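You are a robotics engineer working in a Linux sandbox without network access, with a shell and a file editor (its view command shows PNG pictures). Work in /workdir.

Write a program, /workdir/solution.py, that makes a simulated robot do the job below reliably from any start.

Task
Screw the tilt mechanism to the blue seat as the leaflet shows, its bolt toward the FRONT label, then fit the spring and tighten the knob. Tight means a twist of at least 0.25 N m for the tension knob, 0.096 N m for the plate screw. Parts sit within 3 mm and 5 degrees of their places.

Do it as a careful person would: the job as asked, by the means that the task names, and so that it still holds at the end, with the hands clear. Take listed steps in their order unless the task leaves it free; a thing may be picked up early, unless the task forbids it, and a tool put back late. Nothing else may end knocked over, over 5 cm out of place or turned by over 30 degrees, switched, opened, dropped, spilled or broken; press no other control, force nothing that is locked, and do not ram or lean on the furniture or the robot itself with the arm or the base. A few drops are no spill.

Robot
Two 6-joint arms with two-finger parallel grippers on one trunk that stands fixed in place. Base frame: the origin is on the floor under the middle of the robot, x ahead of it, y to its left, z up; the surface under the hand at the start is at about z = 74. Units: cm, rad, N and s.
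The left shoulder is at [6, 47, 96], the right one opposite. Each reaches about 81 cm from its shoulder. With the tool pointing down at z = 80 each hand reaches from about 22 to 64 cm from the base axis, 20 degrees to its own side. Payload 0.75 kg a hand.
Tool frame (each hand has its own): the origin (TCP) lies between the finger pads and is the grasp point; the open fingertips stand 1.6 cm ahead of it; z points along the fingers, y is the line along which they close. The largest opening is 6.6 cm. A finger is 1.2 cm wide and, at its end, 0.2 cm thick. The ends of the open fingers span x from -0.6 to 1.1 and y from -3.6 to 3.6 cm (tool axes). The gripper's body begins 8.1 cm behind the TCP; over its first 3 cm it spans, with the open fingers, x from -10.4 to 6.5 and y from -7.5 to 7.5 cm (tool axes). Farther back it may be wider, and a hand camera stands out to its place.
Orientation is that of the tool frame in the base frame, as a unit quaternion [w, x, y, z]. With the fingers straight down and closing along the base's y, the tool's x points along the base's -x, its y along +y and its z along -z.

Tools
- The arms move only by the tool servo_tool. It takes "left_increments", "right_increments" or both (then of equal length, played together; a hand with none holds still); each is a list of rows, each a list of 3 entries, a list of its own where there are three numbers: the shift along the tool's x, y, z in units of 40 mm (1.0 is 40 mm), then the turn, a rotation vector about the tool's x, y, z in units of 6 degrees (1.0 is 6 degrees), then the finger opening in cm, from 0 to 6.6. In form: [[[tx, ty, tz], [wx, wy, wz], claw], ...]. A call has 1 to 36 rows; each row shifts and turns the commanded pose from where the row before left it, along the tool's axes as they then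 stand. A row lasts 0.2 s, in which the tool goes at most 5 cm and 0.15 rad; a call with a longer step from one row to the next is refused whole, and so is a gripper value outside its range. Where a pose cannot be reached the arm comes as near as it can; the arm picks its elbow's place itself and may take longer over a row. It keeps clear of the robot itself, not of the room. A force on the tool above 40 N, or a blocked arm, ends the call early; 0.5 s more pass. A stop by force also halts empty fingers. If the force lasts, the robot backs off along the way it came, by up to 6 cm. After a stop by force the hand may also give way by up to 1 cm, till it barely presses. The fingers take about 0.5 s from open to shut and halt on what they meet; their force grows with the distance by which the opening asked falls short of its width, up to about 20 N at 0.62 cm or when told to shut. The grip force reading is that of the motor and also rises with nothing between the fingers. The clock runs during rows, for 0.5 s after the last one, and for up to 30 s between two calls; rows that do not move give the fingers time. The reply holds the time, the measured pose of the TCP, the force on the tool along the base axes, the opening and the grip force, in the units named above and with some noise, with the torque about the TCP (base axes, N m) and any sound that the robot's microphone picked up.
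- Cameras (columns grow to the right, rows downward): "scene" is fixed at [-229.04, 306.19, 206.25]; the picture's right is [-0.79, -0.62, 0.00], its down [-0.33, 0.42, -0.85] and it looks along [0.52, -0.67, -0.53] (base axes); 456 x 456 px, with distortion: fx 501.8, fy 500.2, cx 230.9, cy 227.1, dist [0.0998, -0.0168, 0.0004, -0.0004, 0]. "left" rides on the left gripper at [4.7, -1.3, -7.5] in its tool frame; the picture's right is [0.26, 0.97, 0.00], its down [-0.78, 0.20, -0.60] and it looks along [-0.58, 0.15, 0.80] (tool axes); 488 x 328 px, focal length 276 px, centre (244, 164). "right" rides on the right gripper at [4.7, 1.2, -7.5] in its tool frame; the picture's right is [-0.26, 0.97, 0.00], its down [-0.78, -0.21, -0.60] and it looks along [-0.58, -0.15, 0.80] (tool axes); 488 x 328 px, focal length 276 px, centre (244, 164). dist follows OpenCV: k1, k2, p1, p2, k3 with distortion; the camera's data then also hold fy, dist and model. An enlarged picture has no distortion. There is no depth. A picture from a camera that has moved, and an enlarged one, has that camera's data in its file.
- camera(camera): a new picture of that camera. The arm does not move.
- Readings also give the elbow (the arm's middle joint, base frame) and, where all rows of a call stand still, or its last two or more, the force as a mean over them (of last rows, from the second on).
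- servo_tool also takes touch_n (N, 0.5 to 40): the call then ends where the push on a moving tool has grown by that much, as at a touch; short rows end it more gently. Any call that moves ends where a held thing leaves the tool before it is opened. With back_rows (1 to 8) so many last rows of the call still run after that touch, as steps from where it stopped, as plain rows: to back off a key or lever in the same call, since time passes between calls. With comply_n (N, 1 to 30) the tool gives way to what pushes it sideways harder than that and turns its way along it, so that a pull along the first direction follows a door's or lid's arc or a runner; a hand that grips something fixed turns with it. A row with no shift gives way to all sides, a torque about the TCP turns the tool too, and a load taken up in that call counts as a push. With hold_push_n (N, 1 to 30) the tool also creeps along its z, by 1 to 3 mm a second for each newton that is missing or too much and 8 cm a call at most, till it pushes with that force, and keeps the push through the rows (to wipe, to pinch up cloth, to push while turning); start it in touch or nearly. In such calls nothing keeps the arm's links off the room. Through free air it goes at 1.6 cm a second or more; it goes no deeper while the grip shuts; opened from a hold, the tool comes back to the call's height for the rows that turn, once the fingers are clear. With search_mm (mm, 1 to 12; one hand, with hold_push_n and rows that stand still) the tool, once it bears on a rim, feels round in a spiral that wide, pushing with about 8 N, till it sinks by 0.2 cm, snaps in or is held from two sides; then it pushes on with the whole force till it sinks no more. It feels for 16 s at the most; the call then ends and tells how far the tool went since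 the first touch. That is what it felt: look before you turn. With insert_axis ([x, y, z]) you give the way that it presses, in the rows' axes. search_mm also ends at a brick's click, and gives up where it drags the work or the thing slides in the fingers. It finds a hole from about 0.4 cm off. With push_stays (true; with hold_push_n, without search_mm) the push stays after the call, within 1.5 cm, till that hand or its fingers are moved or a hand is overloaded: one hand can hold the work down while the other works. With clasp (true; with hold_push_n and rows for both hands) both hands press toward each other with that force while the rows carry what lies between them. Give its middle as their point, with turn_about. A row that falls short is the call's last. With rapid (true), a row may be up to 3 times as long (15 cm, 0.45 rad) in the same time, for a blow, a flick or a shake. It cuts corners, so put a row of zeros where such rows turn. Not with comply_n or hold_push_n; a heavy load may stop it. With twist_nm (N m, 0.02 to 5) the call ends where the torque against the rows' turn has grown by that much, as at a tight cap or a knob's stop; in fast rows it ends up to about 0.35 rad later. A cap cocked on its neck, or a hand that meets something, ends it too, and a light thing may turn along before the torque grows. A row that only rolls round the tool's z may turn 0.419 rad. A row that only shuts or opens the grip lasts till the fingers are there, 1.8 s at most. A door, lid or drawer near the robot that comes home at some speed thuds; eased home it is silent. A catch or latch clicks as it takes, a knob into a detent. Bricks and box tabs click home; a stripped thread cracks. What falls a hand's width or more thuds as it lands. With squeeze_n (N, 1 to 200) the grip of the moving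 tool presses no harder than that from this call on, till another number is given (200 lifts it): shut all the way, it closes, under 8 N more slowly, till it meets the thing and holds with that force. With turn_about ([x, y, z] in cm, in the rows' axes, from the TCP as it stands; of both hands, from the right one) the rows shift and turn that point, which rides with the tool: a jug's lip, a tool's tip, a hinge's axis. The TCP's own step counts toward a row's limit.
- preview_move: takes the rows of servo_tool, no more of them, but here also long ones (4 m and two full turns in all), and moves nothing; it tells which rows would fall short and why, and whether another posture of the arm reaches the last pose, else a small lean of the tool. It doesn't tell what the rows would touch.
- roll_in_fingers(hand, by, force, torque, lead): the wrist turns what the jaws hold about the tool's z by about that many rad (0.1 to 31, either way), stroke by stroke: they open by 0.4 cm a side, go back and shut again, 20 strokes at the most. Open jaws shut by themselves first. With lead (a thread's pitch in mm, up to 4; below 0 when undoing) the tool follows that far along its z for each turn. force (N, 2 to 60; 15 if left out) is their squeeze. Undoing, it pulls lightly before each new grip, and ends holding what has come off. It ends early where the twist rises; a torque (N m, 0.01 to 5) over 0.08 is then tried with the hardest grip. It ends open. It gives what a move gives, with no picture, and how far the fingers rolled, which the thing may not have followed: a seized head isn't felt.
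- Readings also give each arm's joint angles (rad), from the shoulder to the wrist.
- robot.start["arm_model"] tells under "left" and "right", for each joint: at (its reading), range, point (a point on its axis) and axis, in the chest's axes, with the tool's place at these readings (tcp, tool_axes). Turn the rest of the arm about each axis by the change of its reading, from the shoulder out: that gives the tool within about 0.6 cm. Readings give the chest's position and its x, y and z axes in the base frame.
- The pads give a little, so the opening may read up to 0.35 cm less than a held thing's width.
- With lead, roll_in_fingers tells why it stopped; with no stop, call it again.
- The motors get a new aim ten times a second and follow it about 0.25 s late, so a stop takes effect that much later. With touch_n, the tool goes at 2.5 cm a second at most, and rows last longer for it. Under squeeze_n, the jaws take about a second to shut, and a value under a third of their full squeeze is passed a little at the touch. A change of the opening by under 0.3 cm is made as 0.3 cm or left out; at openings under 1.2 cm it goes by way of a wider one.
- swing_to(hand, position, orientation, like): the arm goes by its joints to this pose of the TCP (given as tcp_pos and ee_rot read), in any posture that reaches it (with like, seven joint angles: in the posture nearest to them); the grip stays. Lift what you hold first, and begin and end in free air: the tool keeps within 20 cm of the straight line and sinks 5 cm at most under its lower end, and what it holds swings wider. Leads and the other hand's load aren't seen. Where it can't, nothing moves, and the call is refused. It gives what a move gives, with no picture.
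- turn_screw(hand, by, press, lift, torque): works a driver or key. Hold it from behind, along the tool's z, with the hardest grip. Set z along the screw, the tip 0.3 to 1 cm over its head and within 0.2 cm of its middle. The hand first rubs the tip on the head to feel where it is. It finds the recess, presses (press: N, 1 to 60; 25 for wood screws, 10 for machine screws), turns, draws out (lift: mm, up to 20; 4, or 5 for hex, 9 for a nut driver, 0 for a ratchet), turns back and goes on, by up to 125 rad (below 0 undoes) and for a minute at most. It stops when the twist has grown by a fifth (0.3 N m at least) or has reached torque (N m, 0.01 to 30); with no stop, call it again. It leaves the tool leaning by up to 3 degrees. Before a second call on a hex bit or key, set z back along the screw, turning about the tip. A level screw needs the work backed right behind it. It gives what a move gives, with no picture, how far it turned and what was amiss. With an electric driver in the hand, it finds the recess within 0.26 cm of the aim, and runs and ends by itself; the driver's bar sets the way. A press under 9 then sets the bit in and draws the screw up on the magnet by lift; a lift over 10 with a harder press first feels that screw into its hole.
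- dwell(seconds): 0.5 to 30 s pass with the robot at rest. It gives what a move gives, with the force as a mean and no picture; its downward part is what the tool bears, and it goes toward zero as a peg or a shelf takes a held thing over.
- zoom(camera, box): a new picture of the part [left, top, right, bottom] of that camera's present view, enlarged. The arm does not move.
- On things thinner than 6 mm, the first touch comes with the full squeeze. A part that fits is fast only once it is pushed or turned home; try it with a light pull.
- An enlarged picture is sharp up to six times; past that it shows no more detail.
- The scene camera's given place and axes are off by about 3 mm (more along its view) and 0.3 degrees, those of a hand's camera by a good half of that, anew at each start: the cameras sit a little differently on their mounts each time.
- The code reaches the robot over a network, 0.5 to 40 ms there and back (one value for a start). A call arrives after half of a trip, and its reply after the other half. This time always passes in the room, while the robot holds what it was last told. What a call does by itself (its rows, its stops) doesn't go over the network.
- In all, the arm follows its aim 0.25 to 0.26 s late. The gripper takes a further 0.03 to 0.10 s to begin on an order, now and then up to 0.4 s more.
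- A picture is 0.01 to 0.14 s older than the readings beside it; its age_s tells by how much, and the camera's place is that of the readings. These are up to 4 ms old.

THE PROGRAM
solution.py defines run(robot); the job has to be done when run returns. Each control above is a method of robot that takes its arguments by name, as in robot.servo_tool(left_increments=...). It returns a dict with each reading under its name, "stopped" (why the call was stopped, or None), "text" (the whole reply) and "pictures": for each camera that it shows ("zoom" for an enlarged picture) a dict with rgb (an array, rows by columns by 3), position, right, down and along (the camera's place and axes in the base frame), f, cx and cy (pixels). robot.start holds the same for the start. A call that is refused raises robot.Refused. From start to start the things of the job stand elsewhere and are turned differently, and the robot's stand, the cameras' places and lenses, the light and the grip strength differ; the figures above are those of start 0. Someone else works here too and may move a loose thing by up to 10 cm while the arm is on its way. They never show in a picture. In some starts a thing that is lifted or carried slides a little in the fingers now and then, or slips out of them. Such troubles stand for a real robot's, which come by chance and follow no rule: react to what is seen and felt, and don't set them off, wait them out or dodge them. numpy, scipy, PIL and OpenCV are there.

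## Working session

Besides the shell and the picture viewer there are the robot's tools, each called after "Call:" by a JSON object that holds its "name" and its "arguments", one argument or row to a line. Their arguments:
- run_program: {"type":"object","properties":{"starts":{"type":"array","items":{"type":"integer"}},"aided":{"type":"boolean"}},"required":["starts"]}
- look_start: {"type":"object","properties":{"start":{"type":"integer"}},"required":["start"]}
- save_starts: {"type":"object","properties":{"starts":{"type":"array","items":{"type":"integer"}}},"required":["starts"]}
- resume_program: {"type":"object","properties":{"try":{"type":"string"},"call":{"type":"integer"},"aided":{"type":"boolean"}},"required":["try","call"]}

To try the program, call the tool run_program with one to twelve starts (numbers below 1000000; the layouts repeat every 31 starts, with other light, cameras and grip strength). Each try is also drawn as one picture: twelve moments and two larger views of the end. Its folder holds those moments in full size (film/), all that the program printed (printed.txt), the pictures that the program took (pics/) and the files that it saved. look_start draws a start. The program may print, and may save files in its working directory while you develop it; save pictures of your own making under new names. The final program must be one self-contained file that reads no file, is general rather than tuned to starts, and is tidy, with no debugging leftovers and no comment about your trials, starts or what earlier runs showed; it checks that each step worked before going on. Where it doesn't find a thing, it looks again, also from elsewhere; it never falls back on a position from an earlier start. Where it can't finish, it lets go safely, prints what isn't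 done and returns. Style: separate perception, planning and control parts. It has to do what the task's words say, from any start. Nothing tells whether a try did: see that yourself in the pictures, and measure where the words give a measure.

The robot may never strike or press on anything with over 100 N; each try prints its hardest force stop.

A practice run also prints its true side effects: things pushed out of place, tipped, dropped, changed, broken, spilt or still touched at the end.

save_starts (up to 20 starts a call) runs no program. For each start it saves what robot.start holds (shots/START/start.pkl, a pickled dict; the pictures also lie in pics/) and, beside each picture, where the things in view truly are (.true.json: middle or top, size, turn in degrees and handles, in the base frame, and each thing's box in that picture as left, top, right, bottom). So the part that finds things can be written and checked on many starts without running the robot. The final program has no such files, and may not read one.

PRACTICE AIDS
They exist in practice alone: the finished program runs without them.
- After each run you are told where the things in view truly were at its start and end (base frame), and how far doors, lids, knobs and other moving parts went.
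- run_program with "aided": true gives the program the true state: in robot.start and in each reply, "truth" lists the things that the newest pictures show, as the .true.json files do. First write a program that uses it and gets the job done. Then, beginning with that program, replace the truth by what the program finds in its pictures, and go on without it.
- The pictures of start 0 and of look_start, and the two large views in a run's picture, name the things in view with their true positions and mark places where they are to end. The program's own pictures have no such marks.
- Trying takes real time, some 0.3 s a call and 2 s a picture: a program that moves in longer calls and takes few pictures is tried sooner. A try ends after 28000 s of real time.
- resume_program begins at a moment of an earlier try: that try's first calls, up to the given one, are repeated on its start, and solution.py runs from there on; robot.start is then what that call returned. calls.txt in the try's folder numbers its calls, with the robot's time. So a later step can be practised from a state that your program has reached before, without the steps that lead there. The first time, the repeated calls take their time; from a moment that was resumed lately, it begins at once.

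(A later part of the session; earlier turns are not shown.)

```bash
cd /workdir && cat src/25_parts.py src/30_perception.py
```

```text
# ---- the things: their sizes, and the edges by which they are known

TABLE = 74.0


def grid(xs, ys, z=0.0):
    return np.array([[(x, y, z) for x in xs] for y in ys])


class Seat:
    """Frame: the middle of the inserts, on the upturned underside; x toward the FRONT label."""

    TOP = TABLE + 5.8
    HOLES = np.array([[10.5, 7.5, 0], [-10.5, 7.5, 0], [-10.5, -7.5, 0], [10.5, -7.5, 0]])
    NUT = [Outline.circle([0, 0, 0], 0.92), Outline.circle([0, 0, 0], 0.29, -1, count=24),
           Outline.circle([0, 0, 0], 0.92, shade=warmth, count=24)]
    BORE, BORE_DEPTH = 0.3, 1.52
    BOXES = [((-18, -19, -4.2), (18, 19, 0)), ((-16.8, -17.8, -5.8), (16.8, 17.8, 0))]
    CORNER = 10.0
    FREE = np.array([[0, -11.5, 0], [7.5, 13, 0], [-15, 0, 0], [15, 0, 0]])
    LABEL = grid(np.linspace(12.8, 15.2, 7), np.linspace(-3.5, 3.5, 15))


def mirrored(quarter):
    """A polygon from its corners in the first quadrant."""
    half = np.vstack([quarter, np.array(quarter)[::-1] * [-1, 1]])
    return np.vstack([half, -half])


class Mechanism:
    """Frame: the middle of the holes, on the plate's underside; x toward the bolt."""

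    NAME, STEP, PERIOD, SCORE, SHARE = "tilt mechanism", 0.3, 2 * math.pi, 0.35, 0.35
    PLATE, HOLE = 0.28, 0.367
    BOLT = np.array([5.5, 0.0, 9.76])
    BOLT_END = [Outline.circle([0, 0, 0], 0.3, count=70, glossy=True), Outline.circle([0, 0, -0.2], 0.4, glossy=True)]
    RIM = Outline.polygon(mirrored([(11.52, 0.5), (11.65, 3.3), (12.0, 6.0), (12.0, 8.3), (11.5, 8.9), (9.3, 8.9),
                                    (8.7, 8.2), (8.05, 6.85), (6.8, 5.6), (4.6, 4.8), (0.5, 4.64)]),
                          PLATE, -1, 0.6, depth=-PLATE)
    MARKS = [Outline.rectangle((-10.0, -2.3), (-8.0, 2.3), PLATE), Outline.circle([-2.2, 0, 5.08], 1.9, count=32),
             Outline.circle([-2.2, 0, 5.08], 1.5, -1, count=32)]
    EDGES = [RIM] + MARKS
    BOXES = [((-12, -9, 0), (12, 9, 0.3)), ((-4.7, -2.8, 0), (8.2, 2.8, 4.0)), ((-4.1, -1.9, 0), (-0.3, 1.9, 5.1)),
             ((5.0, -0.5, 0), (6.0, 0.5, 9.8)), ((-3.4, 0, 0), (-1.6, 13, 3.2)), ((-5.5, 12, 0), (0.5, 19.7, 3.2))]
    SPHERES = ([(x, y, 0.6, 0.6) for x in (-11.4, 11.4) for y in (-8.3, -3, 3, 8.3)]
               + [(x, 0, 2.5, 2.8) for x in (-3, 2, 6)] + [(5.5, 0, 9, 0.8), (-2.5, 11, 2.3, 1), (-2.5, 17.5, 2.3, 2.2)])
    WEIGHT, WIDTH = 11.0, 5.57
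    GRIPS = [Pose([0.3, 0, z], leaning(0, deg(lean))) for z, lean in ((2.3, 0), (2.3, 12), (2.6, 25), (3.0, 38))]
    # Places on the housing's walls that a fingertip can push, and the way of the push.
    PUSHES = np.array([[(x, -2.8, 3.0), (0, 1, 0)] for x in (-3.9, 0.8, 3.0, 7.4)]
                      + [[(x, 2.8, 3.0), (0, -1, 0)] for x in (0.3, 3.0, 7.4)]
                      + [[(x, y, 3.0), (way, 0, 0)] for x, way in ((-4.7, 1), (8.2, -1)) for y in (-1.9, 0, 1.9)]
                      + [[(x, 2.8 * side, 3.0), unit((way, -side, 0))] for x, way in ((-4.7, 1), (8.2, -1)) for side in (-1, 1)])
    MIDDLE_OF_WEIGHT, GYRATION = np.array([0.8, 0.6, 0.0]), 8.0


class ScrewBlock:
    NAME, STEP, PERIOD, SCORE, SHARE = "screw block", 0.25, math.pi, 0.25, 0.4
    EDGES = [Outline.rectangle((-7.5, -2.2), (7.5, 2.2), 2.0, shade=redness, depth=2.0)]
    HEADS = np.array([[x, 0, 3.15] for x in (-5.25, -1.75, 1.75, 5.25)])
    BOXES = [((-7.5, -2.2, 0), (7.5, 2.2, 2.0)), ((-5.8, -0.5, 0), (5.8, 0.5, 3.15))]


class Screw:
    """Frame: the middle of the head's top."""

    NAME = "screw"
    TIP = np.array([0.0, 0.0, -2.0])
    STANDING = Seat.TOP + 1.3
    ON_PLATE = [Outline.circle([0, 0, 0], 0.41, count=70), Outline.circle([0, 0, -0.13], 0.525, count=70, glossy=True)]
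    ON_WOOD = [Outline.circle([0, 0, -0.13], 0.525, -1, count=90, shade=redness)]
    PROFILE = [(0, 0.41), (-0.13, 0.525), (-0.38, 0.525), (-0.38, 0.3), (-1.9, 0.3), (-2.0, 0.21)]
    SHADE, SIZE, TILTS = glitter, 2.0, (0, 79, 180)
    SPHERES = [(0, 0, -0.3, 0.55), (0, 0, -1.6, 0.4)]
    OPENING, WIDTHS, NEAR = 2.4, (0.88, 1.12), 0.8

    @staticmethod
    def grasp(place, R):
        """The tool's pose that holds the head by the lower corner of the fingertips."""
        return Pose(place(-0.25 * UP) - R @ [-0.33 * R[2, 0], 0.0, 1.3], R)


class Spring:
    NAME, STEP, PERIOD, SCORE, SHARE = "spring", 0.12, 0, 0.4, 0.3
    HEIGHT, GRIP, SEATED = 4.0, 2.7, Seat.TOP + 4.05
    EDGES = [Outline.circle([0, 0, 3.8], 1.05, -1), Outline.circle([0, 0, 3.8], 1.43, -1, shade=warmth, depth=-3.6)]
    PROFILE = [(0, 1.43), (HEIGHT, 1.43)]
    SHADE, SIZE, TILTS = glitter, 5.0, (0, 90)
    BOXES = [((-1.5, -1.5, 0), (1.5, 1.5, HEIGHT))]
    SPHERES = [(0, 0, 1, 1.8), (0, 0, 3, 1.8)]
    OPENING, WIDTHS, NEAR = 5.0, (2.6, 3.15), 5.2

    @classmethod
    def grasp(cls, place, R):
        return Pose(place(cls.GRIP * UP), R)


class Knob:
    NAME, STEP, PERIOD, SCORE, SHARE = "tension knob", 0.15, 0, 0.55, 0.5
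    HEIGHT, GRIP, SEATED = 4.8, 3.4, Seat.TOP + 6.25
    EDGES = [Outline.circle([0, 0, HEIGHT], 2.08), Outline.circle([0, 0, HEIGHT], 0.42, -1, count=24)]
    PROFILE = [(0, 2.5), (HEIGHT, 2.5)]
    SHADE, SIZE, TILTS = glitter, 6.0, (0, 90, 180)
    BOXES = [((-2.6, -2.6, 0), (2.6, 2.6, HEIGHT))]
    SPHERES = [(0, 0, 2.4, 3.3)]
    OPENING, WIDTHS, NEAR = 6.6, (4.3, 5.5), 5.2
    TRAVEL = 0.75

    @classmethod
    def grasp(cls, place, R):
        return Pose(place(cls.GRIP * UP), R)


class ToolBlock:
    """Frame: x toward the electric driver's hole."""

    NAME, STEP, PERIOD, SCORE, SHARE = "tool block", 0.3, math.pi, 0.2, 0.3
    EDGES = [Outline.rectangle((-9.5, -3.5), (9.5, 3.5), 7.0, shade=redness, depth=7.0, spacing=0.4)]
    HOLE = np.array([4.2, 0.0, 0.6])
    MOUTH = [Outline.circle([0, 0, 0], 0.6, -1, count=80)]
    BOXES = [((-9.5, -3.5, 0), (9.5, 3.5, 7.0)), ((-6.0, -1.8, 0), (-2.4, 1.8, 19.7))]


class Driver:
    """Frame: the tip of the bit."""

    NAME, STEP, PERIOD, SCORE, SHARE = "electric screwdriver", 0.08, math.pi / 2, 0.3, 0.35
    LENGTH = 22.0
    EDGES = [Outline.polygon(mirrored([(0.5, 0.08), (0.08, 0.08), (0.08, 0.5)]), LENGTH, -1, 0.08, shade=warmth),
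             Outline.rectangle((-2.05, -2.05), (2.05, 2.05), LENGTH - 0.2, shade=warmth, depth=10.5)]
    BOXES = [((-2.1, -2.6, 8.6), (2.1, 2.1, LENGTH)), ((-0.4, -0.4, 0), (0.4, 0.4, 9))]
    SPHERES = [(0, 0, z, 2.6) for z in (12.5, 16, 19.8)] + [(0, 0, 10, 2.2)] + [(0, 0, z, 0.5) for z in (0.5, 2, 3.5, 5, 6.5)]
    WEIGHT, WIDTH = 3.5, 4.16

    @staticmethod
    def grip(height, face):
        """A grip from the side with the camera on top, from where it sees the bit."""
        return Pose(height * UP, leaning(face * math.pi / 2, deg(76), math.pi))

    @staticmethod
    def body(eye):
        """The sides and the lower edge of the yellow body as they show from an eye before one of its faces."""
        front = np.round(unit(eye * [1, 1, 0]))
        side = np.cross(UP, front)
        a, b = (1.45 * (front + k * side) + 11.85 * UP for k in (-1, 1))
        return [Outline.flank(start, end, 0.65, eye, toward, shade=yellowness)
                for start, end, toward in ((a, a + 9 * UP, -side), (b, b + 9 * UP, side), (a, b, front))]

    @staticmethod
    def bit(eye):
        """The end of the bit and the side of it that the way bar leaves free, as they show from such an eye."""
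        front = np.round(unit(eye * [1, 1, 0]))
        side = unit(eye * [1, 1, 0] - front * (eye @ front))
        end = Outline.circle([0, 0, 0.95], 0.3, count=70)
        return [end.part(end.outward @ unit(2 * front + side) > -0.1),
                Outline.flank(0.95 * UP, 2 * UP, 0.3, eye, side, 0.1), Outline.flank(2.2 * UP, 5 * UP, 0.33, eye, side)]


# ---- finding the things

def locate(views, kind, centre, half, yaw=None, needed=0.6):
    """Looks for an upright thing of a kind within half of a centre, and near a yaw if that is given."""
    if kind.PERIOD == 0:
        yaws = [0.0]
    else:
        turn = 1.5 * kind.STEP / max(np.linalg.norm(o.points[:, :2], axis=1).max() for o in kind.EDGES)
        yaws = np.arange(0, kind.PERIOD, turn) if yaw is None else yaw + np.arange(-3, 4) * turn
    fits = [fit_outlines(views, kind.EDGES, pose, 2 * kind.STEP, "xyt" if kind.PERIOD else "xy", needed)
            for score, pose in search(views, kind.EDGES, centre, half, kind.STEP, yaws, 2, needed) if score > kind.SCORE]
    pose, share = max(fits, key=lambda fit: fit[1], default=(None, 0.0))
    return pose if share > kind.SHARE else None


def stands_at(view, kind, pose):
    """Whether a picture from any side shows a round thing at a place."""
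    score = search([view], kind.EDGES, pose.p, 0.4, kind.STEP, needed=0.25)[0][0]
    dbg('      stands %.2f' % score)
    return score > 0.6 * kind.SCORE


def find_hole(view, centre, half):
    """The middle of a hole in the plate, on the seat's level; None if none shows."""
    top, foot = (Outline.circle([0, 0, z], Mechanism.HOLE, count=90, glossy=True) for z in (Mechanism.PLATE, 0.0))
    far_side = foot.outward @ (view.pose.p - centre) < -0.3 * norm((view.pose.p - centre)[:2])
    score, pose = search([view], [top, foot.part(far_side)], centre, half, 0.015)[0]
    return pose.p if score > 0.36 else None


def find_nut_below(view, hole, half):
    """The middle of the insert that shows through a hole of the plate; None if none shows."""
    step, sight = 0.012, view.pose.p - hole
    plan, parallax = Plan(view, hole, half + 0.32, step), sight[:2] / sight[2]
    cells = np.arange(len(plan.seen)) - len(plan.seen) // 2
    spots = np.dstack(np.meshgrid(cells, cells)) * step
    for height in (0.0, Mechanism.PLATE):
        plan.seen &= np.linalg.norm(spots + height * parallax, axis=-1) < Mechanism.HOLE - 0.015
    spokes = Outline.circle([0, 0, 0], 1.0, count=150).outward[:, :2]
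    rim, floor = Seat.BORE * spokes, Seat.BORE * spokes + Seat.BORE_DEPTH * parallax
    shown = np.linalg.norm(floor, axis=1) < Seat.BORE - 0.03
    places = np.round(np.vstack([rim, floor[shown]]) / step).astype(int) + 26
    score = 0
    for image, values in zip([*plan.slopes(brightness), plan.seen], [*-np.vstack([spokes, spokes[shown]]).T, -0.45]):
        kernel = np.zeros((53, 53), np.float32)
        np.add.at(kernel, (places[:, 1], places[:, 0]), values)
        score = score + cv2.filter2D(image.astype(np.float32), -1, kernel, borderType=cv2.BORDER_CONSTANT)
    return hole + np.r_[spots[score > 0.93 * score.max()].mean(0), 0] if score.max() > 14 else None


def find_hole_and_nut(view, centre, half):
    """A hole of the plate and the insert below it (nan if that is hidden); None if no hole shows."""
    hole = find_hole(view, centre, half)
    nut = None if hole is None else find_nut_below(view, hole, 0.6)
    return None if hole is None else (hole, np.full(3, np.nan) if nut is None else nut)


def find_head(view, centre, half, on_wood):
    """The middle of an upright screw's head, on the level of centre; None if none shows."""
    score, pose = search([view], Screw.ON_WOOD if on_wood else Screw.ON_PLATE, centre, half, 0.02)[0]
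    dbg('      head %.2f' % score, pose.p - centre)
    return pose.p if score > (0.7 if on_wood else 0.45) else None


def find_bolt(view, centre, half):
    """The middle of the bolt's end; None if it does not show."""
    score, pose = search([view], Mechanism.BOLT_END, centre, half, 0.02)[0]
    dbg('      bolt %.2f' % score, pose.p - centre)
    return pose.p if score > 0.45 else None


def find_mouth(view, centre, half):
    """The middle of the driver's empty hole in the tool block; None if it does not show."""
    score, pose = search([view], ToolBlock.MOUTH, centre, half, 0.03)[0]
    dbg('      mouth %.2f' % score, pose.p - centre)
    return pose.p if score > 0.6 else None


def find_held_driver(view, pose):
    """The pose of the driver in the camera's own hand, by its body; None if it is not there."""
    view.gap += 4   # the fingers pass behind the outline
    for reach in (1.2, 0.4, 0.1):
        pose, share = fit_outlines([view], Driver.body(pose.inverse()(view.pose.p)), pose, reach, "xyzabt", 0.3)
    dbg('      body %.2f' % share)
    return pose if share > 0.3 else None


def find_bit(view, pose):
    """The held driver's pose, sharpened by an enlarged picture of its bit."""
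    eye = view.pose.p
    parts = [part.at(pose, eye) for part in Driver.bit(pose.inverse()(eye))]
    sights = np.vstack([part.points for part in parts]) - eye
    level = (eye - pose.p + sights * (pose.p[2] - eye[2]) / sights[:, 2:]) * [1, 1, 0]
    outline = Outline(level, np.vstack([part.outward for part in parts]), faint, glossy=True)
    score, found = search([view], [outline], pose.p, 0.25, 0.015)[0]
    dbg('      bit %.2f' % score, pose.inverse()(found.p))
    return Pose(found.p, pose.R) if score > 0.45 else pose


def spot_fallen(view, kind, centre, half):
    """Where, near a point of the ground, a picture shows something like a fallen thing: (score, pose) pairs."""
    return [found for tilt in kind.TILTS[:2] for found in search_shape(
        [view], kind.PROFILE, kind.SHADE, deg(tilt), centre, half, kind.SIZE / 25,
        np.radians(np.arange(0, 360 if tilt else 1, 24)), 3) if found[0] > 0.35]


def fit_fallen(views, kind, centres):
    """The best (score, pose) for a fallen thing near one of some points of the ground, by several pictures."""
    def best(tilt, centre, half, step, yaws):
        score, pose = search_shape(views, kind.PROFILE, kind.SHADE, deg(tilt), centre, half, step, yaws)[0]
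        return score, pose, tilt, np.r_[pose(resting(kind.PROFILE, deg(tilt)).inverse().p)[:2], centre[2]]

    rough = [best(tilt, centre, 0.7 * kind.SIZE, kind.SIZE / 35, np.radians(np.arange(0, 360 if tilt % 180 else 1, 15)))
             for tilt in kind.TILTS for centre in centres]
    dbg('      fallen', ['%d/%.1f:%.2f' % (f[2], f[3][2], f[0]) for f in rough])
    _, pose, tilt, centre = max(rough, key=lambda fit: fit[0])
    yaws = pose.yaw + np.radians(np.arange(-12, 13, 2)) if tilt % 180 else [0.0]
    return best(tilt, centre, 0.1 * kind.SIZE, kind.SIZE / 70, yaws)[:2]


def find_nuts(view, centre, half):
    """The seat's threaded inserts that show in a view, as points on the seat's level."""
    found = []
    for score, pose in search([view], Seat.NUT, centre, half, 0.1, count=6):
        if score > 0.55 and view.shows(Outline.circle(pose.p, 1.0).points, 3, 0.3).all():
            pose, share = fit_outlines([view], Seat.NUT[:2], pose, 0.25)
            if share > 0.55:
                found.append(pose.p)
    return np.array(found).reshape(-1, 3)


def fit_level(model, found):
    """The level pose that brings model points nearest to found points."""
    a, b = model - model.mean(0), found - found.mean(0)
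    R = rot_z(math.atan2((a[:, 0] * b[:, 1] - a[:, 1] * b[:, 0]).sum(), (a[:, :2] * b[:, :2]).sum()))
    return Pose(found.mean(0) - R @ model.mean(0), R)


def fit_some(model, found, slack):
    """The level pose that brings four or three model points within slack of found ones; None if there is none."""
    known = np.flatnonzero(np.isfinite(found).all(1))
    for count in (4, 3):
        fits = [(fit_level(model[some], found[some]), some) for some in map(list, itertools.combinations(known, count))]
        miss, pose = min(((np.abs(pose(model[some]) - found[some]).max(), pose) for pose, some in fits),
                         key=lambda fit: fit[0], default=(math.inf, None))
        if miss < slack:
            return pose
    return None


def apart(one, other):
    """How far the four holes lie from each other, at worst, in two poses."""
    return np.linalg.norm(one(Seat.HOLES) - other(Seat.HOLES), axis=1).max()


def seat_from_nuts(found):
    """The seat's pose but for a half turn, from three or four inserts; None if they form no such pattern."""
    for count in (4, 3):
        for chosen in itertools.permutations(found, count):
            for model in (Seat.HOLES[:count], Seat.HOLES[-count:]):
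                pose = fit_level(model, np.array(chosen))
                if np.linalg.norm(pose(model) - chosen, axis=1).max() < 1.6:
                    return pose
    return None


def label_side(views, seat):
    """+1 if the yellow FRONT label lies toward the pose's x, -1 if it lies opposite, 0 if that is unclear."""
    shares = []
    for side in (1, -1):
        spots = seat(Seat.LABEL * [side, 1, 1])
        values = np.concatenate([warmth(view.sample(spots))[view.shows(spots, 2, 0.3)] for view in views])
        shares.append((values > 0.7).mean() if len(values) > 30 else None)
    front, back = shares
    if front is None or back is None or abs(front - back) < 0.3:
        return 0
    return 1 if front > back else -1


class Calibration:
    """Fits both arms' errors and the seat's place to sightings of the seat's inserts."""

    def __init__(self, arms):
        self.arms = arms
        self.sightings = []

    def add(self, view, seat, found):
        """Notes the found inserts that lie near their expected places; gives their number."""
        gaps = np.linalg.norm(seat(Seat.HOLES)[:, None] - found, axis=2)
        pairs = [(k, row.argmin()) for k, row in enumerate(gaps) if len(row) and row.min() < 5]
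        if pairs:
            holes, picks = np.array(pairs).T
            self.sightings.append((view, holes, view.project(found[picks])))
        return len(pairs)

    def solve(self, seat):
        """Gives the seat's pose and each view's miss in pixels."""
        size = len(Arm.SPREAD)

        def misses(values):
            for i, arm in enumerate(self.arms):
                arm.calibrate(values[3 + i * size:3 + (i + 1) * size] * Arm.SPREAD)
            holes = seat.nudged(np.array([values[0], values[1], 0, 0, 0, values[2] / 20]))(Seat.HOLES)
            return [view.project(holes[which]) - pixels for view, which, pixels in self.sightings]

        def residuals(values):
            return np.concatenate([miss.ravel() / 0.25 for miss in misses(values)] + [values[:3] / 10, values[3:] / 1.5])

        begin = np.concatenate([np.zeros(3)] + [arm.values / Arm.SPREAD for arm in self.arms])
        values = least_squares(residuals, begin, loss="soft_l1", f_scale=3, max_nfev=30, ftol=1e-5).x
        errors = np.array([np.abs(miss).max() for miss in misses(values)])
        return seat.nudged(np.array([values[0], values[1], 0, 0, 0, values[2] / 20])), errors

    @staticmethod
    def telling(arm, postures, points, count):
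        """Of many postures, the few whose pictures of the points tell most about the arm's errors."""
        values, slopes = arm.values, []
        views = [View(arm, q, 6.6) for q in postures]
        shown = [points[view.shows(points, 20, 0.8)] for view in views]
        for change in np.vstack([np.zeros(len(values)), np.diag(0.1 * Arm.SPREAD)]):
            arm.calibrate(values + change)
            slopes.append([view.project(part).ravel() for view, part in zip(views, shown)])
        arm.calibrate(values)
        gains = [np.array(pixels[1:]) - pixels[0] for pixels in zip(*slopes)]
        gains = [J @ J.T / (0.1 * 0.25) ** 2 for J in gains]
        known, chosen = np.eye(len(values)), []
        for _ in range(min(count, len(gains))):
            chosen.append(max((i for i in range(len(gains)) if i not in chosen),
                              key=lambda i: np.linalg.slogdet(known + gains[i])[1]))
            known = known + gains[chosen[-1]]
        return [postures[i] for i in chosen]
```

```bash
cd /workdir && cat src/40_planning.py
```

```text
# ======================================================================================
# Planning
# ======================================================================================

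class Box:
    """An obstacle: the span from low to high in some frame, with its upright edges rounded by a radius."""

    def __init__(self, low, high, frame=Pose(), corner=0.0):
        self.centre = frame(np.add(low, high) / 2)
        self.R = frame.R
        self.half = np.subtract(high, low) / 2
        self.corner = corner

    def distance(self, points):
        d = np.abs((points - self.centre) @ self.R) - self.half
        if self.corner:
            d = np.stack([np.linalg.norm(np.maximum(d[..., :2] + self.corner, 0), axis=-1) - self.corner, d[..., 2]], -1)
        return np.linalg.norm(np.maximum(d, 0), axis=-1) + np.minimum(d.max(-1), 0)

    def blocks(self, eye, points):
        """Which lines of sight from the eye to the points pass through the box."""
        a = (eye - self.centre) @ self.R
        d = (np.atleast_2d(points) - eye) @ self.R + 1e-9
        t0, t1 = (-self.half - a) / d, (self.half - a) / d
        return np.maximum(np.minimum(t0, t1).max(-1), 0) < np.minimum(np.maximum(t0, t1).min(-1), 0.97)


class Body:
    """Spheres (x, y, z, radius) that cover an arm, its gripper and what that holds."""

    FINGERTIP = [(0.0, 0.1, 1.0, 0.7), (0.1, 0.3, -0.5, 1.1)]
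    FINGER = [(0.2, 0.7, -2.5, 1.7), (-1.3, 1.2, -5.0, 1.7), (1.9, 1.2, -5.0, 1.7)]
    PALM = ([(x, y, -8.4, 1.8) for x in (-1.1, 1.1) for y in (-6.3, -3.2, 0.0, 3.2, 6.3)]
            + [(-1.2, 0, -11.5, 3.7), (-6.0, 0, -12.0, 2.9), (-9.3, 0, -11.4, 3.2), (-1.0, 0, -15.5, 3.5)])
    ALONG = np.linspace(0.0, 1.0, 8)[:, None]
    STRENGTH = 1025.0

    def __init__(self, arm):
        self.arm = arm
        self.opening = 6.6
        self.load = np.zeros((0, 4))
        self.weight = 0.0

    def moment(self, postures):
        """For each posture, the load on the shoulder (N cm)."""
        elbow, wrist, R = self.arm.links(postures)
        out = np.linalg.norm((wrist - self.arm.shoulder)[:, :2], axis=1, keepdims=True)
        out = (wrist - self.arm.shoulder) * [1, 1, 0] / out
        elbow, wrist, tool = ((v * out).sum(1) for v in (elbow - self.arm.shoulder, wrist - self.arm.shoulder, R[:, :, 2]))
        return 8.2 * elbow + 10.1 * wrist + 66 * tool + 1.12 * self.weight * (wrist + self.arm.hand * tool)

    def overloaded(self, postures):
        """For each posture, whether the shoulder can only hold or sink there."""
        return self.moment(postures) > self.STRENGTH

    def hand_spheres(self, tips, load):
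        fingers = [(x, side * (y + self.opening / 2), z, r) for side in (-1, 1)
                   for x, y, z, r in self.FINGER + (self.FINGERTIP if tips else [])]
        camera = [(3.3, 1.2 * self.arm.side, -8.6, 1.0), (5.3, 1.2 * self.arm.side, -8.0, 1.4)]
        return np.vstack([fingers, self.PALM, camera] + ([self.load] if tips and load else []))

    def spheres(self, postures, tips=True, load=True):
        """Centres (posture, sphere, xyz) and radii: eight on the forearm, eight on the upper arm, then the hand."""
        elbow, wrist, R = self.arm.links(postures)
        hand = self.hand_spheres(tips, load)
        centres = np.concatenate([
            wrist[:, None] + self.ALONG * (elbow - wrist)[:, None],
            elbow[:, None] + 0.7 * self.ALONG * (self.arm.shoulder - elbow)[:, None],
            wrist[:, None] + (hand[:, :3] + [0, 0, self.arm.hand]) @ R.transpose(0, 2, 1)], axis=1)
        return centres, np.r_[[3.4] * 8, [4.5] * 8, hand[:, 3]]


Grip = namedtuple("Grip", "cost pose before opening style")


class Planner:
    """Finds postures and paths for one arm among the obstacles and the other arm."""

    MARGIN = 2.0
    LEVER = np.array([50.0, 55.0, 45.0, 16.0, 24.0, 13.0])
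    STYLES = [(lean, 0) for lean in (0, 15, 27, 38, 43, 48, 52, 56)] + [(lean, 180) for lean in (15, 27, 34, 41, 48)]
    AZIMUTHS = (0, 10, -10, 25, -25, 45, -45, 70, -70, 100, -100, 135, -135, 180)
    TRUNK = Box([-30, -60, 0], [12, 60, 99]), Box([-30, -18, 0], [12, 18, 190])

    def __init__(self, body, obstacles):
        """obstacles maps names to lists of boxes."""
        self.body = body
        self.arm = body.arm
        self.obstacles = obstacles
        self.other = None
        self.random = np.random.default_rng(0)

    def boxes(self, ignore):
        return [box for name, boxes in self.obstacles.items() if name not in ignore for box in boxes]

    def clearance(self, postures, ignore=(), tips=True):
        """For each posture, the least distance to anything that it should not touch."""
        centres, radii = self.body.spheres(postures, tips)
        hand, sizes = centres[:, 16:], radii[16:]
        gaps = [box.distance(centres) - radii for box in self.boxes(ignore)]
        gaps += [box.distance(hand) - sizes for box in self.TRUNK]
        gaps.append(self.gaps(hand, sizes, centres[:, 3:16], radii[3:16]) + 1.5)
        if "other arm" not in ignore:
            gaps.append(self.gaps(centres, radii, *self.other.body.spheres(self.other.q)) - 0.5)
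        return np.min([gap.min(1) for gap in gaps], axis=0)

    @staticmethod
    def gaps(a, ra, b, rb):
        square = (a * a).sum(-1)[..., None] + (b * b).sum(-1)[:, None] - 2 * a @ b.transpose(0, 2, 1)
        return (np.sqrt(np.maximum(square, 0)) - rb).min(-1) - ra

    def strain(self, q):
        """How awkward a posture is: stretched, near a joint's end, or with the wrist nearly straight."""
        room = np.minimum(q - Arm.LOW, Arm.HIGH - q)
        return (np.sum(np.maximum(0.3 - room, 0)) * 6 + max(0.35 - abs(q[4]), 0) * 8
                + max(0.65 - q[2], 0) * 5 + max(q[2] - 2.3, 0) * 2)

    def distance(self, a, b):
        return np.linalg.norm((a - b) * self.LEVER, axis=-1)

    def line(self, start, goal, step=2.0):
        """Postures along a straight line from a posture to a pose; None if a part is out of reach."""
        begin = self.arm.tool(start)
        count = max(1, math.ceil(max(norm(goal.p - begin.p), 20 * norm(log_rot(goal.R @ begin.R.T))) / step))
        path = [start]
        for i in range(1, count + 1):
            q = self.arm.solve(begin.toward(goal, i / count), path[-1], 0.02)
            if q is None or np.abs(q - path[-1]).max() > 0.7:
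                return None
            path.append(q)
        return path

    def vantages(self, target, distance, slant, count, ignore=(), margin=3.0):
        """Random free postures whose camera looks at a target from a range of distances and of angles to the vertical."""
        found = []
        for _ in range(60 * count):
            turns = self.random.uniform([-math.pi, slant[0], -math.pi], [math.pi, slant[1], math.pi])
            R = leaning(*turns)
            sight = R @ unit(np.r_[self.random.normal(size=2) * [0.1, 0.15] + [0, -0.1], 1.0])
            camera = Pose(target - sight * self.random.uniform(*distance), R)
            found += [q for q in self.arm.postures(camera @ self.arm.mount.inverse(), 0.1) if abs(q[4]) > 0.15]
            if len(found) >= 3 * count:
                break
        found = np.array(found).reshape(-1, 6)
        return list(found[self.clearance(found, ignore) > margin]) if len(found) else []

    def in_sight(self, q, points, ignore=(), border=12):
        """Which points the camera would show at a posture, with nothing in the way."""
        view = View(self.arm, q, self.body.opening, spheres=self.other.cover())
        seen, eye = view.shows(points, border, 0.5), view.pose.p
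        for box in self.boxes(ignore):
            seen &= ~box.blocks(eye, points)
        return seen

    def in_order(self, start, postures):
        """The postures, each time going on to the nearest."""
        left, ordered = list(postures), [start]
        while left:
            ordered.append(left.pop(int(self.distance(np.array(left), ordered[-1]).argmin())))
        return ordered[1:]

    def leg(self, a, b, steady):
        """Close-set postures from a to b: a straight joint move, or one that keeps the hand's tilt."""
        count = 2 + int(self.distance(a, b) / 2.0)
        return self.arm.between(a, b, count + 1) if steady else np.linspace(a, b, count)

    def route(self, start, goal, steady=False, ignore=(), rounds=500):
        """The corners of a free path between two postures, or None."""
        ends = np.array([start, goal])
        at_ends = self.clearance(ends, ignore)
        bearable = max(Body.STRENGTH, self.body.moment(ends).max() + 20)

        def free(a, b, sense=1):
            """How far one gets from a toward b (with sense -1: in coming from there); None if nowhere."""
            steps = self.leg(a, b, steady)
            if steps is None:
                return None
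            near_ends = (at_ends - 0.3 + 0.12 * self.distance(steps[:, None], ends)).min(1)
            good = self.clearance(steps, ignore) >= np.minimum(self.MARGIN, near_ends)
            lifting = sense * np.diff(steps[:, 1]) < -0.001
            good[1:] &= self.body.moment(steps[1:]) < np.where(lifting, Body.STRENGTH, bearable)
            return b if good.all() else steps[good.argmin() - 2] if good.argmin() > 3 else None

        if steady and start[4] * goal[4] < 0:
            return None
        path = self._arch(start, goal, free) or self._grow(start, goal, free, steady, rounds)
        return path and self._shorten(path, free, steady)

    def _arch(self, start, goal, free):
        """The direct path, or the lowest that goes up, across and down; None if these are blocked."""
        if free(start, goal) is goal:
            return [start, goal]
        ends = [self.arm.tool(q) for q in (start, goal)]
        for top in max(end.p[2] for end in ends) + np.array([0.1, 1.5, 3, 5, 8, 12]):
            corners = [self.arm.solve(end.shifted((top - end.p[2]) * UP), q) for end, q in zip(ends, (start, goal))]
            path = [start, *corners, goal]
            if all(q is not None for q in corners) and all(free(a, b) is b for a, b in zip(path, path[1:])):
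                return path
        return None

    def _sample(self, anchor, steady):
        """A random posture round another one, likelier above it and nearer to the robot."""
        if not steady and self.body.overloaded(anchor)[0] and self.random.random() < 0.7:
            change = self.random.normal([0, 0, 0.08, 0, 0, 0], [0.1, 0, 0.2, 0.7, 0.7, 0.7])
            return np.clip(anchor + change, Arm.LOW + 0.05, Arm.HIGH - 0.05)
        pose = self.arm.tool(anchor)
        while True:
            wide = self.random.random()
            turn = rot_z(self.random.normal() * 1.5 * wide)
            if not steady:
                turn = turn @ exp_rot(self.random.normal(size=3) * 0.6 * wide)
            shift = (self.random.normal(size=3) * [16, 22, 9] + [-4, 0, 10]) * wide + 2 * UP
            found = [q for q in self.arm.postures(Pose(pose.p + shift, turn @ pose.R))
                     if not steady or q[4] * anchor[4] > 0]
            if found:
                return found[self.random.integers(len(found))]

    def _grow(self, start, goal, free, steady, rounds):
        """Grows a tree from each end until they meet."""
        trees = [[(start, None)], [(goal, None)]]

        def reach(tree, target):
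            index = int(self.distance(np.array([q for q, _ in tree]), target).argmin())
            reached = free(tree[index][0], target, 1 if tree is trees[0] else -1)
            if reached is not None:
                tree.append((reached, index))
            return reached

        for turn in range(rounds):
            one, other = trees[turn % 2], trees[1 - turn % 2]
            anchors = trees[self.random.integers(2)]
            reached = reach(one, self._sample(anchors[int(len(anchors) * self.random.random() ** 2)][0], steady))
            if reached is not None and reach(other, reached) is reached:
                halves = []
                for tree in trees:
                    halves.append([tree[-1]])
                    while halves[-1][-1][1] is not None:
                        halves[-1].append(tree[halves[-1][-1][1]])
                return [q for q, _ in halves[0][::-1] + halves[1][1:]]
        return None

    def _shorten(self, path, free, steady):
        def without_detours(path):
            kept = [0]
            while kept[-1] < len(path) - 1:
                kept.append(next(j for j in range(len(path) - 1, kept[-1], -1)
                                 if j == kept[-1] + 1 or free(path[kept[-1]], path[j]) is path[j]))
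            return [path[i] for i in kept]

        path = without_detours(path)
        for _ in range(14 * (len(path) - 2)):
            i = self.random.integers(1, len(path) - 1)
            side = self.leg(path[i], path[i + self.random.choice([-1, 1])], steady)
            across = self.leg(path[i - 1], path[i + 1], steady)
            if across is not None:
                side = self.leg(path[i], across[self.random.integers(len(across))], steady)
            moved = None if side is None else side[len(side) // 3]
            if moved is not None and free(path[i - 1], moved) is moved and free(moved, path[i + 1]) is path[i + 1]:
                path[i] = moved
        return without_detours(path)

    def grips(self, kind, place, back, head_on=False, styles=STYLES, ignore=()):
        """The ways to grip a round thing at a place, each leaned from its axis and rolled in one of the styles."""
        azimuths = self.arm.bearing(place.p) - place.yaw + np.radians(self.AZIMUTHS) if place.R[2, 2] > 0.99 else [0.0]
        return [grip._replace(style=style) for style, azimuth in itertools.product(styles, azimuths) for grip in self.reaches(
            kind, place, kind.grasp(place, place.R @ leaning(azimuth, *np.radians(style))), kind.OPENING, back, head_on, ignore)]

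    def reaches(self, kind, place, pose, opening, back, head_on, ignore=()):
        """The grips that bring the open fingers to a pose round a thing, or as low as the ground under it lets them.

        The hand comes from back cm above, or, head on, from that far back along its fingers.
        """
        ignore = (*ignore, kind.NAME, "other arm")
        ground = min(place([0, 0, z])[2] - radius * norm(place.R[2, :2]) for z, radius in kind.PROFILE)
        tips = np.array([(x, side * (opening / 2 + 0.2), 1.6) for x in (-0.6, 0.6) for side in (-1, 1)])
        pose = pose.shifted(max(0.0, ground + 0.04 - pose(tips)[:, 2].min()) * UP)
        if pose.R[2, 2] > -0.5 or (place.R[2, 2] < 0.99 and any(box.distance(pose(tips)).min() < -0.3 for box in self.boxes(ignore))):
            return []
        kept, self.body.opening = self.body.opening, opening
        stands = self.stands(pose, pose.R[:, 2] if head_on else -UP, back, ignore)
        self.body.opening = kept
        lean = math.acos(min(1.0, -pose.R[2, 2]))
        return [Grip(strain + (lean / deg(45)) ** 2 + 0.1 * np.abs(q[3:]).sum(), pose, before, opening, None)
                for strain, q, before in stands]

    def pair(self, takes, puts):
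        """Of grips for taking and for putting, the best two of one style; None if there are no such."""
        def cost(take, put):
            flipped = take.before[4] * put.before[4] < 0
            return take.cost + put.cost + self.distance(take.before, put.before) / 150 + 2 * flipped

        return min(((take, put) for take in takes for put in puts if take.style == put.style),
                   key=lambda pair: cost(*pair), default=None)

    def stroke(self, point, ignore=()):
        """Postures 5 degrees apart for the longest clockwise turn of the tool about the vertical through a point."""
        best, bearing = (0.0, []), self.arm.bearing(point)
        for lean in (0, 20, 30, 40, 48, 55, 62):
            run = []
            for azimuth in range(160, -161, -5):
                found = [q for q in self.arm.postures(Pose(point, leaning(bearing + deg(azimuth), deg(lean))), 0.08)
                         if q[4] > 0.15 and q[2] > 0.5 and self.clearance([q], ignore)[0] > 1.2]
                run = run + found if run and found and np.abs(found[0] - run[-1]).max() < 0.5 else found
                best = max(best, (len(run) * (1 - lean / 250), run), key=lambda option: option[0])
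        return best[1]

    def stands(self, pose, way, back, ignore=(), margin=0.5):
        """The postures for a pose that the hand can come up to along a way: (strain, posture, posture back cm before)."""
        found = []
        for q in self.arm.postures(pose, 0.04):
            path = self.line(q, pose.shifted(-back * np.asarray(way))) if q[2] > 0.42 and abs(q[4]) > 0.12 else None
            if path is not None and path[-1][2] > 0.3 and self.clearance(path, ignore, tips=False).min() > margin:
                found.append((max(self.strain(path[0]), self.strain(path[-1])), q, path[-1]))
        return sorted(found, key=lambda stand: stand[0])
```

```bash
cd /workdir && cat src/50_control.py
```

```text
# ======================================================================================
# Control
# ======================================================================================

class Dropped(Failure):
    """What a hand held has left it."""


class Bumped(Failure):
    """A move was ended by something in its way."""


class Tight(Failure):
    """A turn was ended by the twist against it."""


class NoPath(Failure):
    """No free way leads to a posture."""


class Link:
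    """The connection to the robot; keeps the newest readings."""

    def __init__(self, robot):
        self.robot = robot
        self.reading = robot.start
        self.at_rest = True
        self.clicks = 0

    def call(self, tool, **arguments):
        reply = getattr(self.robot, tool)(**arguments)
        self.clicks += "heard: click" in reply["text"]
        if "left_tcp_pos" in reply:
            self.reading = reply
            self.at_rest = tool == "dwell"
        return reply


class Hand:
    """Moves one arm, making up for the sag and the friction of its soft joints."""

    OPEN = 6.6
    STIFFNESS = np.array([70.0, 270.0, 200.0, 55.0, 150.0, 30.0]) * 100   # N cm per rad
    SAG = np.array([0.0, 3.1, 2.5, 11.0, 7.0, 0.0]) / 1000                # rad per N m of the arm's weight
    FRICTION = np.array([2.8, 2.3, 2.0, 2.5, 3.3, 2.8]) / 1000            # rad by which a moving joint trails
    GRIND = np.array([0.0, 1.7, 1.8, 8.0, 1.5, 0.0]) / 1000               # more of that per N m that it bears

    def __init__(self, link, name, obstacles):
        self.link = link
        self.name = name
        self.arm = Arm(name, link.robot.start)
        self.body = Body(self.arm)
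        self.planner = Planner(self.body, obstacles)
        self.opening = self.OPEN
        self.bias = np.zeros(6)
        self._joints = None, None
        self.lag = np.zeros(6)
        self.pivot = None
        self.command = self.origin = self.q

    # ---- readings

    @property
    def q(self):
        if self._joints[0] is not self.link.reading:
            self._joints = self.link.reading, self.arm.joints_of(self.link.reading)
        return self._joints[1]

    @property
    def pose(self):
        return self.arm.tool(self.q)

    @property
    def gap(self):
        return self.link.reading[self.name + "_finger_gap"]

    def cover(self):
        """Centres and radii of spheres that cover the arm and its gripper."""
        centres, radii = self.body.spheres(self.q, load=False)
        return centres[0], radii

    def rest(self, seconds=0.5):
        """Stands still; gives the mean force on the tool."""
        reply = self._check(self.link.call("dwell", seconds=seconds))
        return np.array(reply.get(self.name + "_mean force", reply[self.name + "_force"]))

    # ---- single calls

    def _check(self, reply):
        if reply["stopped"]:
            self.command = self.q
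            kind = Dropped if "left the tool" in reply["stopped"] else Tight if "torque grew" in reply["stopped"] else Bumped
            raise kind(f"{self.name} hand: {reply['stopped']}")
        return reply

    def aim(self, command, splits=3):
        """Sends the joints straight to a command."""
        pose = self.arm.chain(command)[0]
        try:
            reply = self.link.call("swing_to", hand=self.name, position=pose.p.tolist(),
                                   orientation=np.roll(Rotation.from_matrix(pose.R).as_quat(), 1).tolist(),
                                   like=np.insert(command, 2, 0.0).tolist())
        except self.link.robot.Refused:
            if not splits or self.planner.distance(command, self.command) < 4:
                return self.lead([self.command, command])
            self.aim((self.command + command) / 2, splits - 1)
            return self.aim(command, splits - 1)
        self.command = np.array(command)
        return self._check(reply)

    def play(self, rows, **options):
        for i in range(0, len(rows), 36):
            reply = self._check(self.link.call("servo_tool", **{self.name + "_increments": rows[i:i + 36]}, **options))
        return reply

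    def grip(self, opening, rows=3, **options):
        """Opens or shuts the fingers; gives the gap."""
        self.opening = opening
        self.play([[[0, 0, 0], [0, 0, 0], opening]] * rows, **options)
        self.body.opening = self.gap
        return self.gap

    def picture(self, around=None, span=None):
        """A picture of this hand's camera; with a point and a span (cm), enlarged to show that much round it."""
        if not self.link.at_rest:
            self.rest()
        view = View(self.arm, self.q, self.gap)
        zoom = 1.0 if around is None else min(6.0, SIZE[1] * view.grain(around) / span)
        if zoom < 1.2:
            reply = self.link.call("camera", camera=self.name)
        else:
            corner = np.clip(view.project(around) - SIZE / zoom / 2, 0, SIZE - SIZE / zoom)
            reply = self.link.call("zoom", camera=self.name, box=[*corner.tolist(), *(corner + SIZE / zoom).tolist()])
        return View(self.arm, self.q, self.gap, next(iter(reply["pictures"].values())), self.planner.other.cover())

    # ---- moves

    def offset(self, q, sense, point=(0.0, 0.0, 0.0), push=(0.0, 0.0, 0.0)):
        """By how much to overshoot a posture when the joints move in a sense and a point of the tool pushes."""
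        own = self.arm.weight(q)
        extra = (self.arm.jacobian(q)[2] * self.body.weight + self.arm.jacobian(q, point)[:3].T @ push)
        friction = self.FRICTION + self.GRIND * np.abs(own - extra / 100)
        return self.bias - self.SAG * own + extra / self.STIFFNESS + sense * friction

    def move(self, q):
        """A straight joint move."""
        self.origin = self.q
        self.aim(q + self.offset(q, np.clip((q - self.q) / 0.003, -1, 1)))

    def lead(self, commands, pace=0.12, **options):
        """Sends the joints smoothly through close-set commands, the first being the present one; pace is a row's turn."""
        poses, rows = [self.arm.chain(q)[0] for q in commands], []
        for i, (a, b) in enumerate(zip(poses, poses[1:])):
            ease = 2 if i in (0, len(poses) - 2) else 1
            parts = ease * math.ceil(max(norm(b.p - a.p) / 3, norm(log_rot(a.R.T @ b.R)) / pace, 0.1))
            for k in range(parts):
                step = a.toward(b, k / parts).inverse() @ a.toward(b, (k + 1) / parts)
                rows.append([(step.p / 4).tolist(), (log_rot(step.R) / deg(6)).tolist(), self.opening])
        self.command = commands[-1]
        self.play(rows, **options)

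    def follow(self, path, pace=0.12, **options):
        """Goes smoothly through close-set postures, the first being the present one."""
        self.lead([self.command] + [b + self.offset(b, np.clip((b - a) / 0.002, -1, 1)) for a, b in zip(path, path[1:])],
                  pace, **options)

    def travel(self, goal, ignore=()):
        """Goes to a posture by a planned path. A loaded hand keeps its tilt if it can, and must if the load is heavy."""
        steady = len(self.body.load) > 0
        path = self.planner.route(self.q, goal, steady, ignore, 500 if self.body.weight > 5 or not steady else 120)
        if path is None and steady and self.body.weight <= 5:
            steady, path = False, self.planner.route(self.q, goal, False, ignore)
        if path is None:
            raise NoPath(f"no free path for the {self.name} hand")
        dbg('travel', steady, [self.arm.tool(q).p.round() for q in path]) if len(self.body.load) else 0
        self.bias *= 0.5
        for a, b in zip(path, path[1:]):
            if steady:
                self.follow(self.planner.leg(a, b, steady))
            else:
                parts = math.ceil(max(self.planner.distance(a, b) / 45, np.abs(b - a).max() / 1.6, 0.1))
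                for q in np.linspace(a, b, parts + 1)[1:]:
                    self.move(q)

    def visit(self, goal):
        """Tries to travel to a posture that is not essential; after a bump the arm goes back. Tells if it got there."""
        try:
            self.travel(goal)
        except NoPath:
            return False
        except Bumped:
            self.move(self.origin)
            return False
        return True

    def posture(self, pose, swivel=False):
        """The posture for a pose close by. An overloaded shoulder stays if the held thing may turn about a pivot instead."""
        if self.pivot is not None and self.body.overloaded(self.q)[0] and pose.p[2] > self.pose.p[2] - 2:
            return self.arm.without_shoulder(self.q, pose, self.pivot, swivel)
        q = self.arm.solve(pose, self.q, 0.0)
        if q is None or np.abs(q - self.q).max() > 1.0:
            raise Failure(f"the {self.name} hand cannot reach {pose.p.round(1)} from where it is")
        return q

    def rate(self, goal, way):
        """How the joints turn for each cm that the tool comes along a way up to a pose."""
        return (self.posture(goal) - self.posture(goal.shifted(-0.1 * way))) / 0.1

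    def slide(self, goal, step=1.5):
        """Goes to a pose along a straight line."""
        path = self.planner.line(self.q, goal, step)
        if path is None:
            raise Failure(f"the {self.name} hand cannot reach {goal.p.round(1)} in a straight line")
        self.follow(path)

    def approach(self, goal, point=(0.0, 0.0, 0.0), way=-UP, within=0.04, tries=8):
        """Comes up to a pose along a way, again and again, until a point of the tool lands true."""
        rate = self.rate(goal, way)
        sense = np.where(rate < 0, -1.0, 1.0)
        for attempt in range(tries):
            q = self.posture(goal)
            back = q - sense * np.clip(np.abs(rate), 0.012, 0.1)
            self.aim(back + self.offset(back, -sense))
            self.aim(q + self.offset(q, sense))
            self.bias += (q - self.q) / (attempt + 1.2)
            miss = self.pose(point) - goal(point)
            aside = norm(miss - way * (miss @ way))
            if aside < within * (1 + 0.1 * attempt) and abs(miss @ way) < 0.15:
                break
        self.lag = self.command - q
        return aside

    def advance(self, goal, point=(0.0, 0.0, 0.0), press=0.0):
        """Goes on after an approach, with the joints trailing as they did there. A point of the tool may press down (N)."""
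        q = self.posture(goal)
        self.aim(q + self.lag - press * self.arm.jacobian(q, point)[2] / self.STIFFNESS)
        return (self.pose(point) - goal(point))[2]

    def step(self, goal, way=-UP):
        """A short move along a way."""
        q = self.posture(goal)
        self.aim(q + self.offset(q, np.clip(self.rate(goal, way) / 0.002, -1, 1)))

    def rise(self, *heights, way=UP):
        """Goes straight up, or along another way, to these distances from where it is, step by step."""
        begin = self.pose
        for height in heights:
            self.step(begin.shifted(height * way), way)

    def shove(self, point, way, distance, back):
        """Pushes what a point of the tool meets close by over a distance, then backs off. Gives how far that went.

        The arm is a soft spring: it is wound up in steps no longer than what is left to go, so nothing overshoots.
        """
        begin, J = self.pose, self.arm.jacobian(self.q, point)
        give = way @ J[:3] @ (J[:3].T @ way / self.STIFFNESS)
        sense = np.clip(np.linalg.solve(J, np.r_[way, 0, 0, 0]) / 0.002, -1, 1)
        wound = gone = moved = 0.0
        touch = None
        while moved < distance - 0.03 and wound / give < 15 and (touch is not None or gone < 2.2):
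            step = float(np.clip(0.7 * (distance - moved), 0.07, 0.6)) if wound / give > 2 else min(0.25, 2 * give)
            q = self.posture(begin.shifted((gone + step) * way))
            self.aim(q + self.offset(q, sense, point, wound / give * way))
            went = (self.pose(point) - begin(point)) @ way - gone
            gone, wound = gone + went, wound + step - went
            touch = None if wound < max(0.7 * give, 0.14) else gone if touch is None else touch
            moved = 0.0 if touch is None or wound / give < 2 else gone - touch - 0.04
            dbg('      shove F %.1f step %.2f went %.3f moved %.2f' % (wound / give, step, went, moved), (self.pose(point) - begin(point) - gone * way).round(2))
        self.step(begin.shifted(gone * way), -way)
        self.step(begin.shifted((gone - back) * way), -way)
        return moved

    def relax(self):
        """Stops pushing on whatever the hand touches."""
        self.aim(self.q + self.offset(self.q, np.zeros(6)))

    def hold(self, spheres, frame, weight=0.0, pivots=False):
        """Notes that the hand now holds a thing that lies at a frame, and if it may turn about that frame's vertical."""
        self.pivot = self.pose.inverse()(frame.p) if pivots else None
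        spheres = np.array(spheres, float)
        self.body.load = np.c_[(self.pose.inverse() @ frame)(spheres[:, :3]), spheres[:, 3]]
        self.body.weight = weight

    def pick_up(self, kind, place, grip):
        """Grips a round thing and lifts it a little. Gives its pose in the tool's frame, or None if it is missed."""
        way, point = unit(grip.pose.p - self.arm.tool(grip.before).p), grip.pose.inverse()(place.p)
        self.grip(grip.opening)
        self.travel(grip.before)
        if kind.NEAR < 1:
            self.approach(grip.pose.shifted(-kind.NEAR * way), point, way)
            self.advance(grip.pose)
        else:
            self.approach(grip.pose.shifted(-kind.NEAR * way), way=way, within=0.08, tries=3)
            self.slide(grip.pose, 0.8)
        gap, out = self.grip(0.0), UP if place.R[2, 2] > 0.99 else -way
        dbg('gap', gap, self.pose(point) - place.p, grip.style, grip.pose.R[:, 2])
        if not (kind.WIDTHS[0] < gap < kind.WIDTHS[1] if grip.style else gap > 0.5 * kind.WIDTHS[0]):
            return self.let_go(kind, out)
        seen, meant = (pose.inverse()(place.p) for pose in (self.pose, grip.pose))
        held = Pose([seen[0], meant[1], seen[2]], grip.pose.R.T @ place.R)
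        self.hold(kind.SPHERES, self.pose @ held)
        self.planner.obstacles.pop(kind.NAME, None)
        self.rise(0.4, 0.9, 1.5, 3.5, way=out)
        return held

    def let_go(self, kind, way=UP):
        """Opens the fingers and goes up, clear of the thing."""
        if kind.NEAR < 1:
            self.release(max(kind.OPENING, self.gap + 0.6))
            self.rise(0.4, 0.9, 1.5, 3.5, way=way)
        else:
            self.relax()
            self.release(kind.OPENING)
            self.slide(self.pose.shifted(6.5 * way))

    def release(self, opening):
        self.body.load, self.body.weight, self.pivot = np.zeros((0, 4)), 0.0, None
        self.grip(opening)
```

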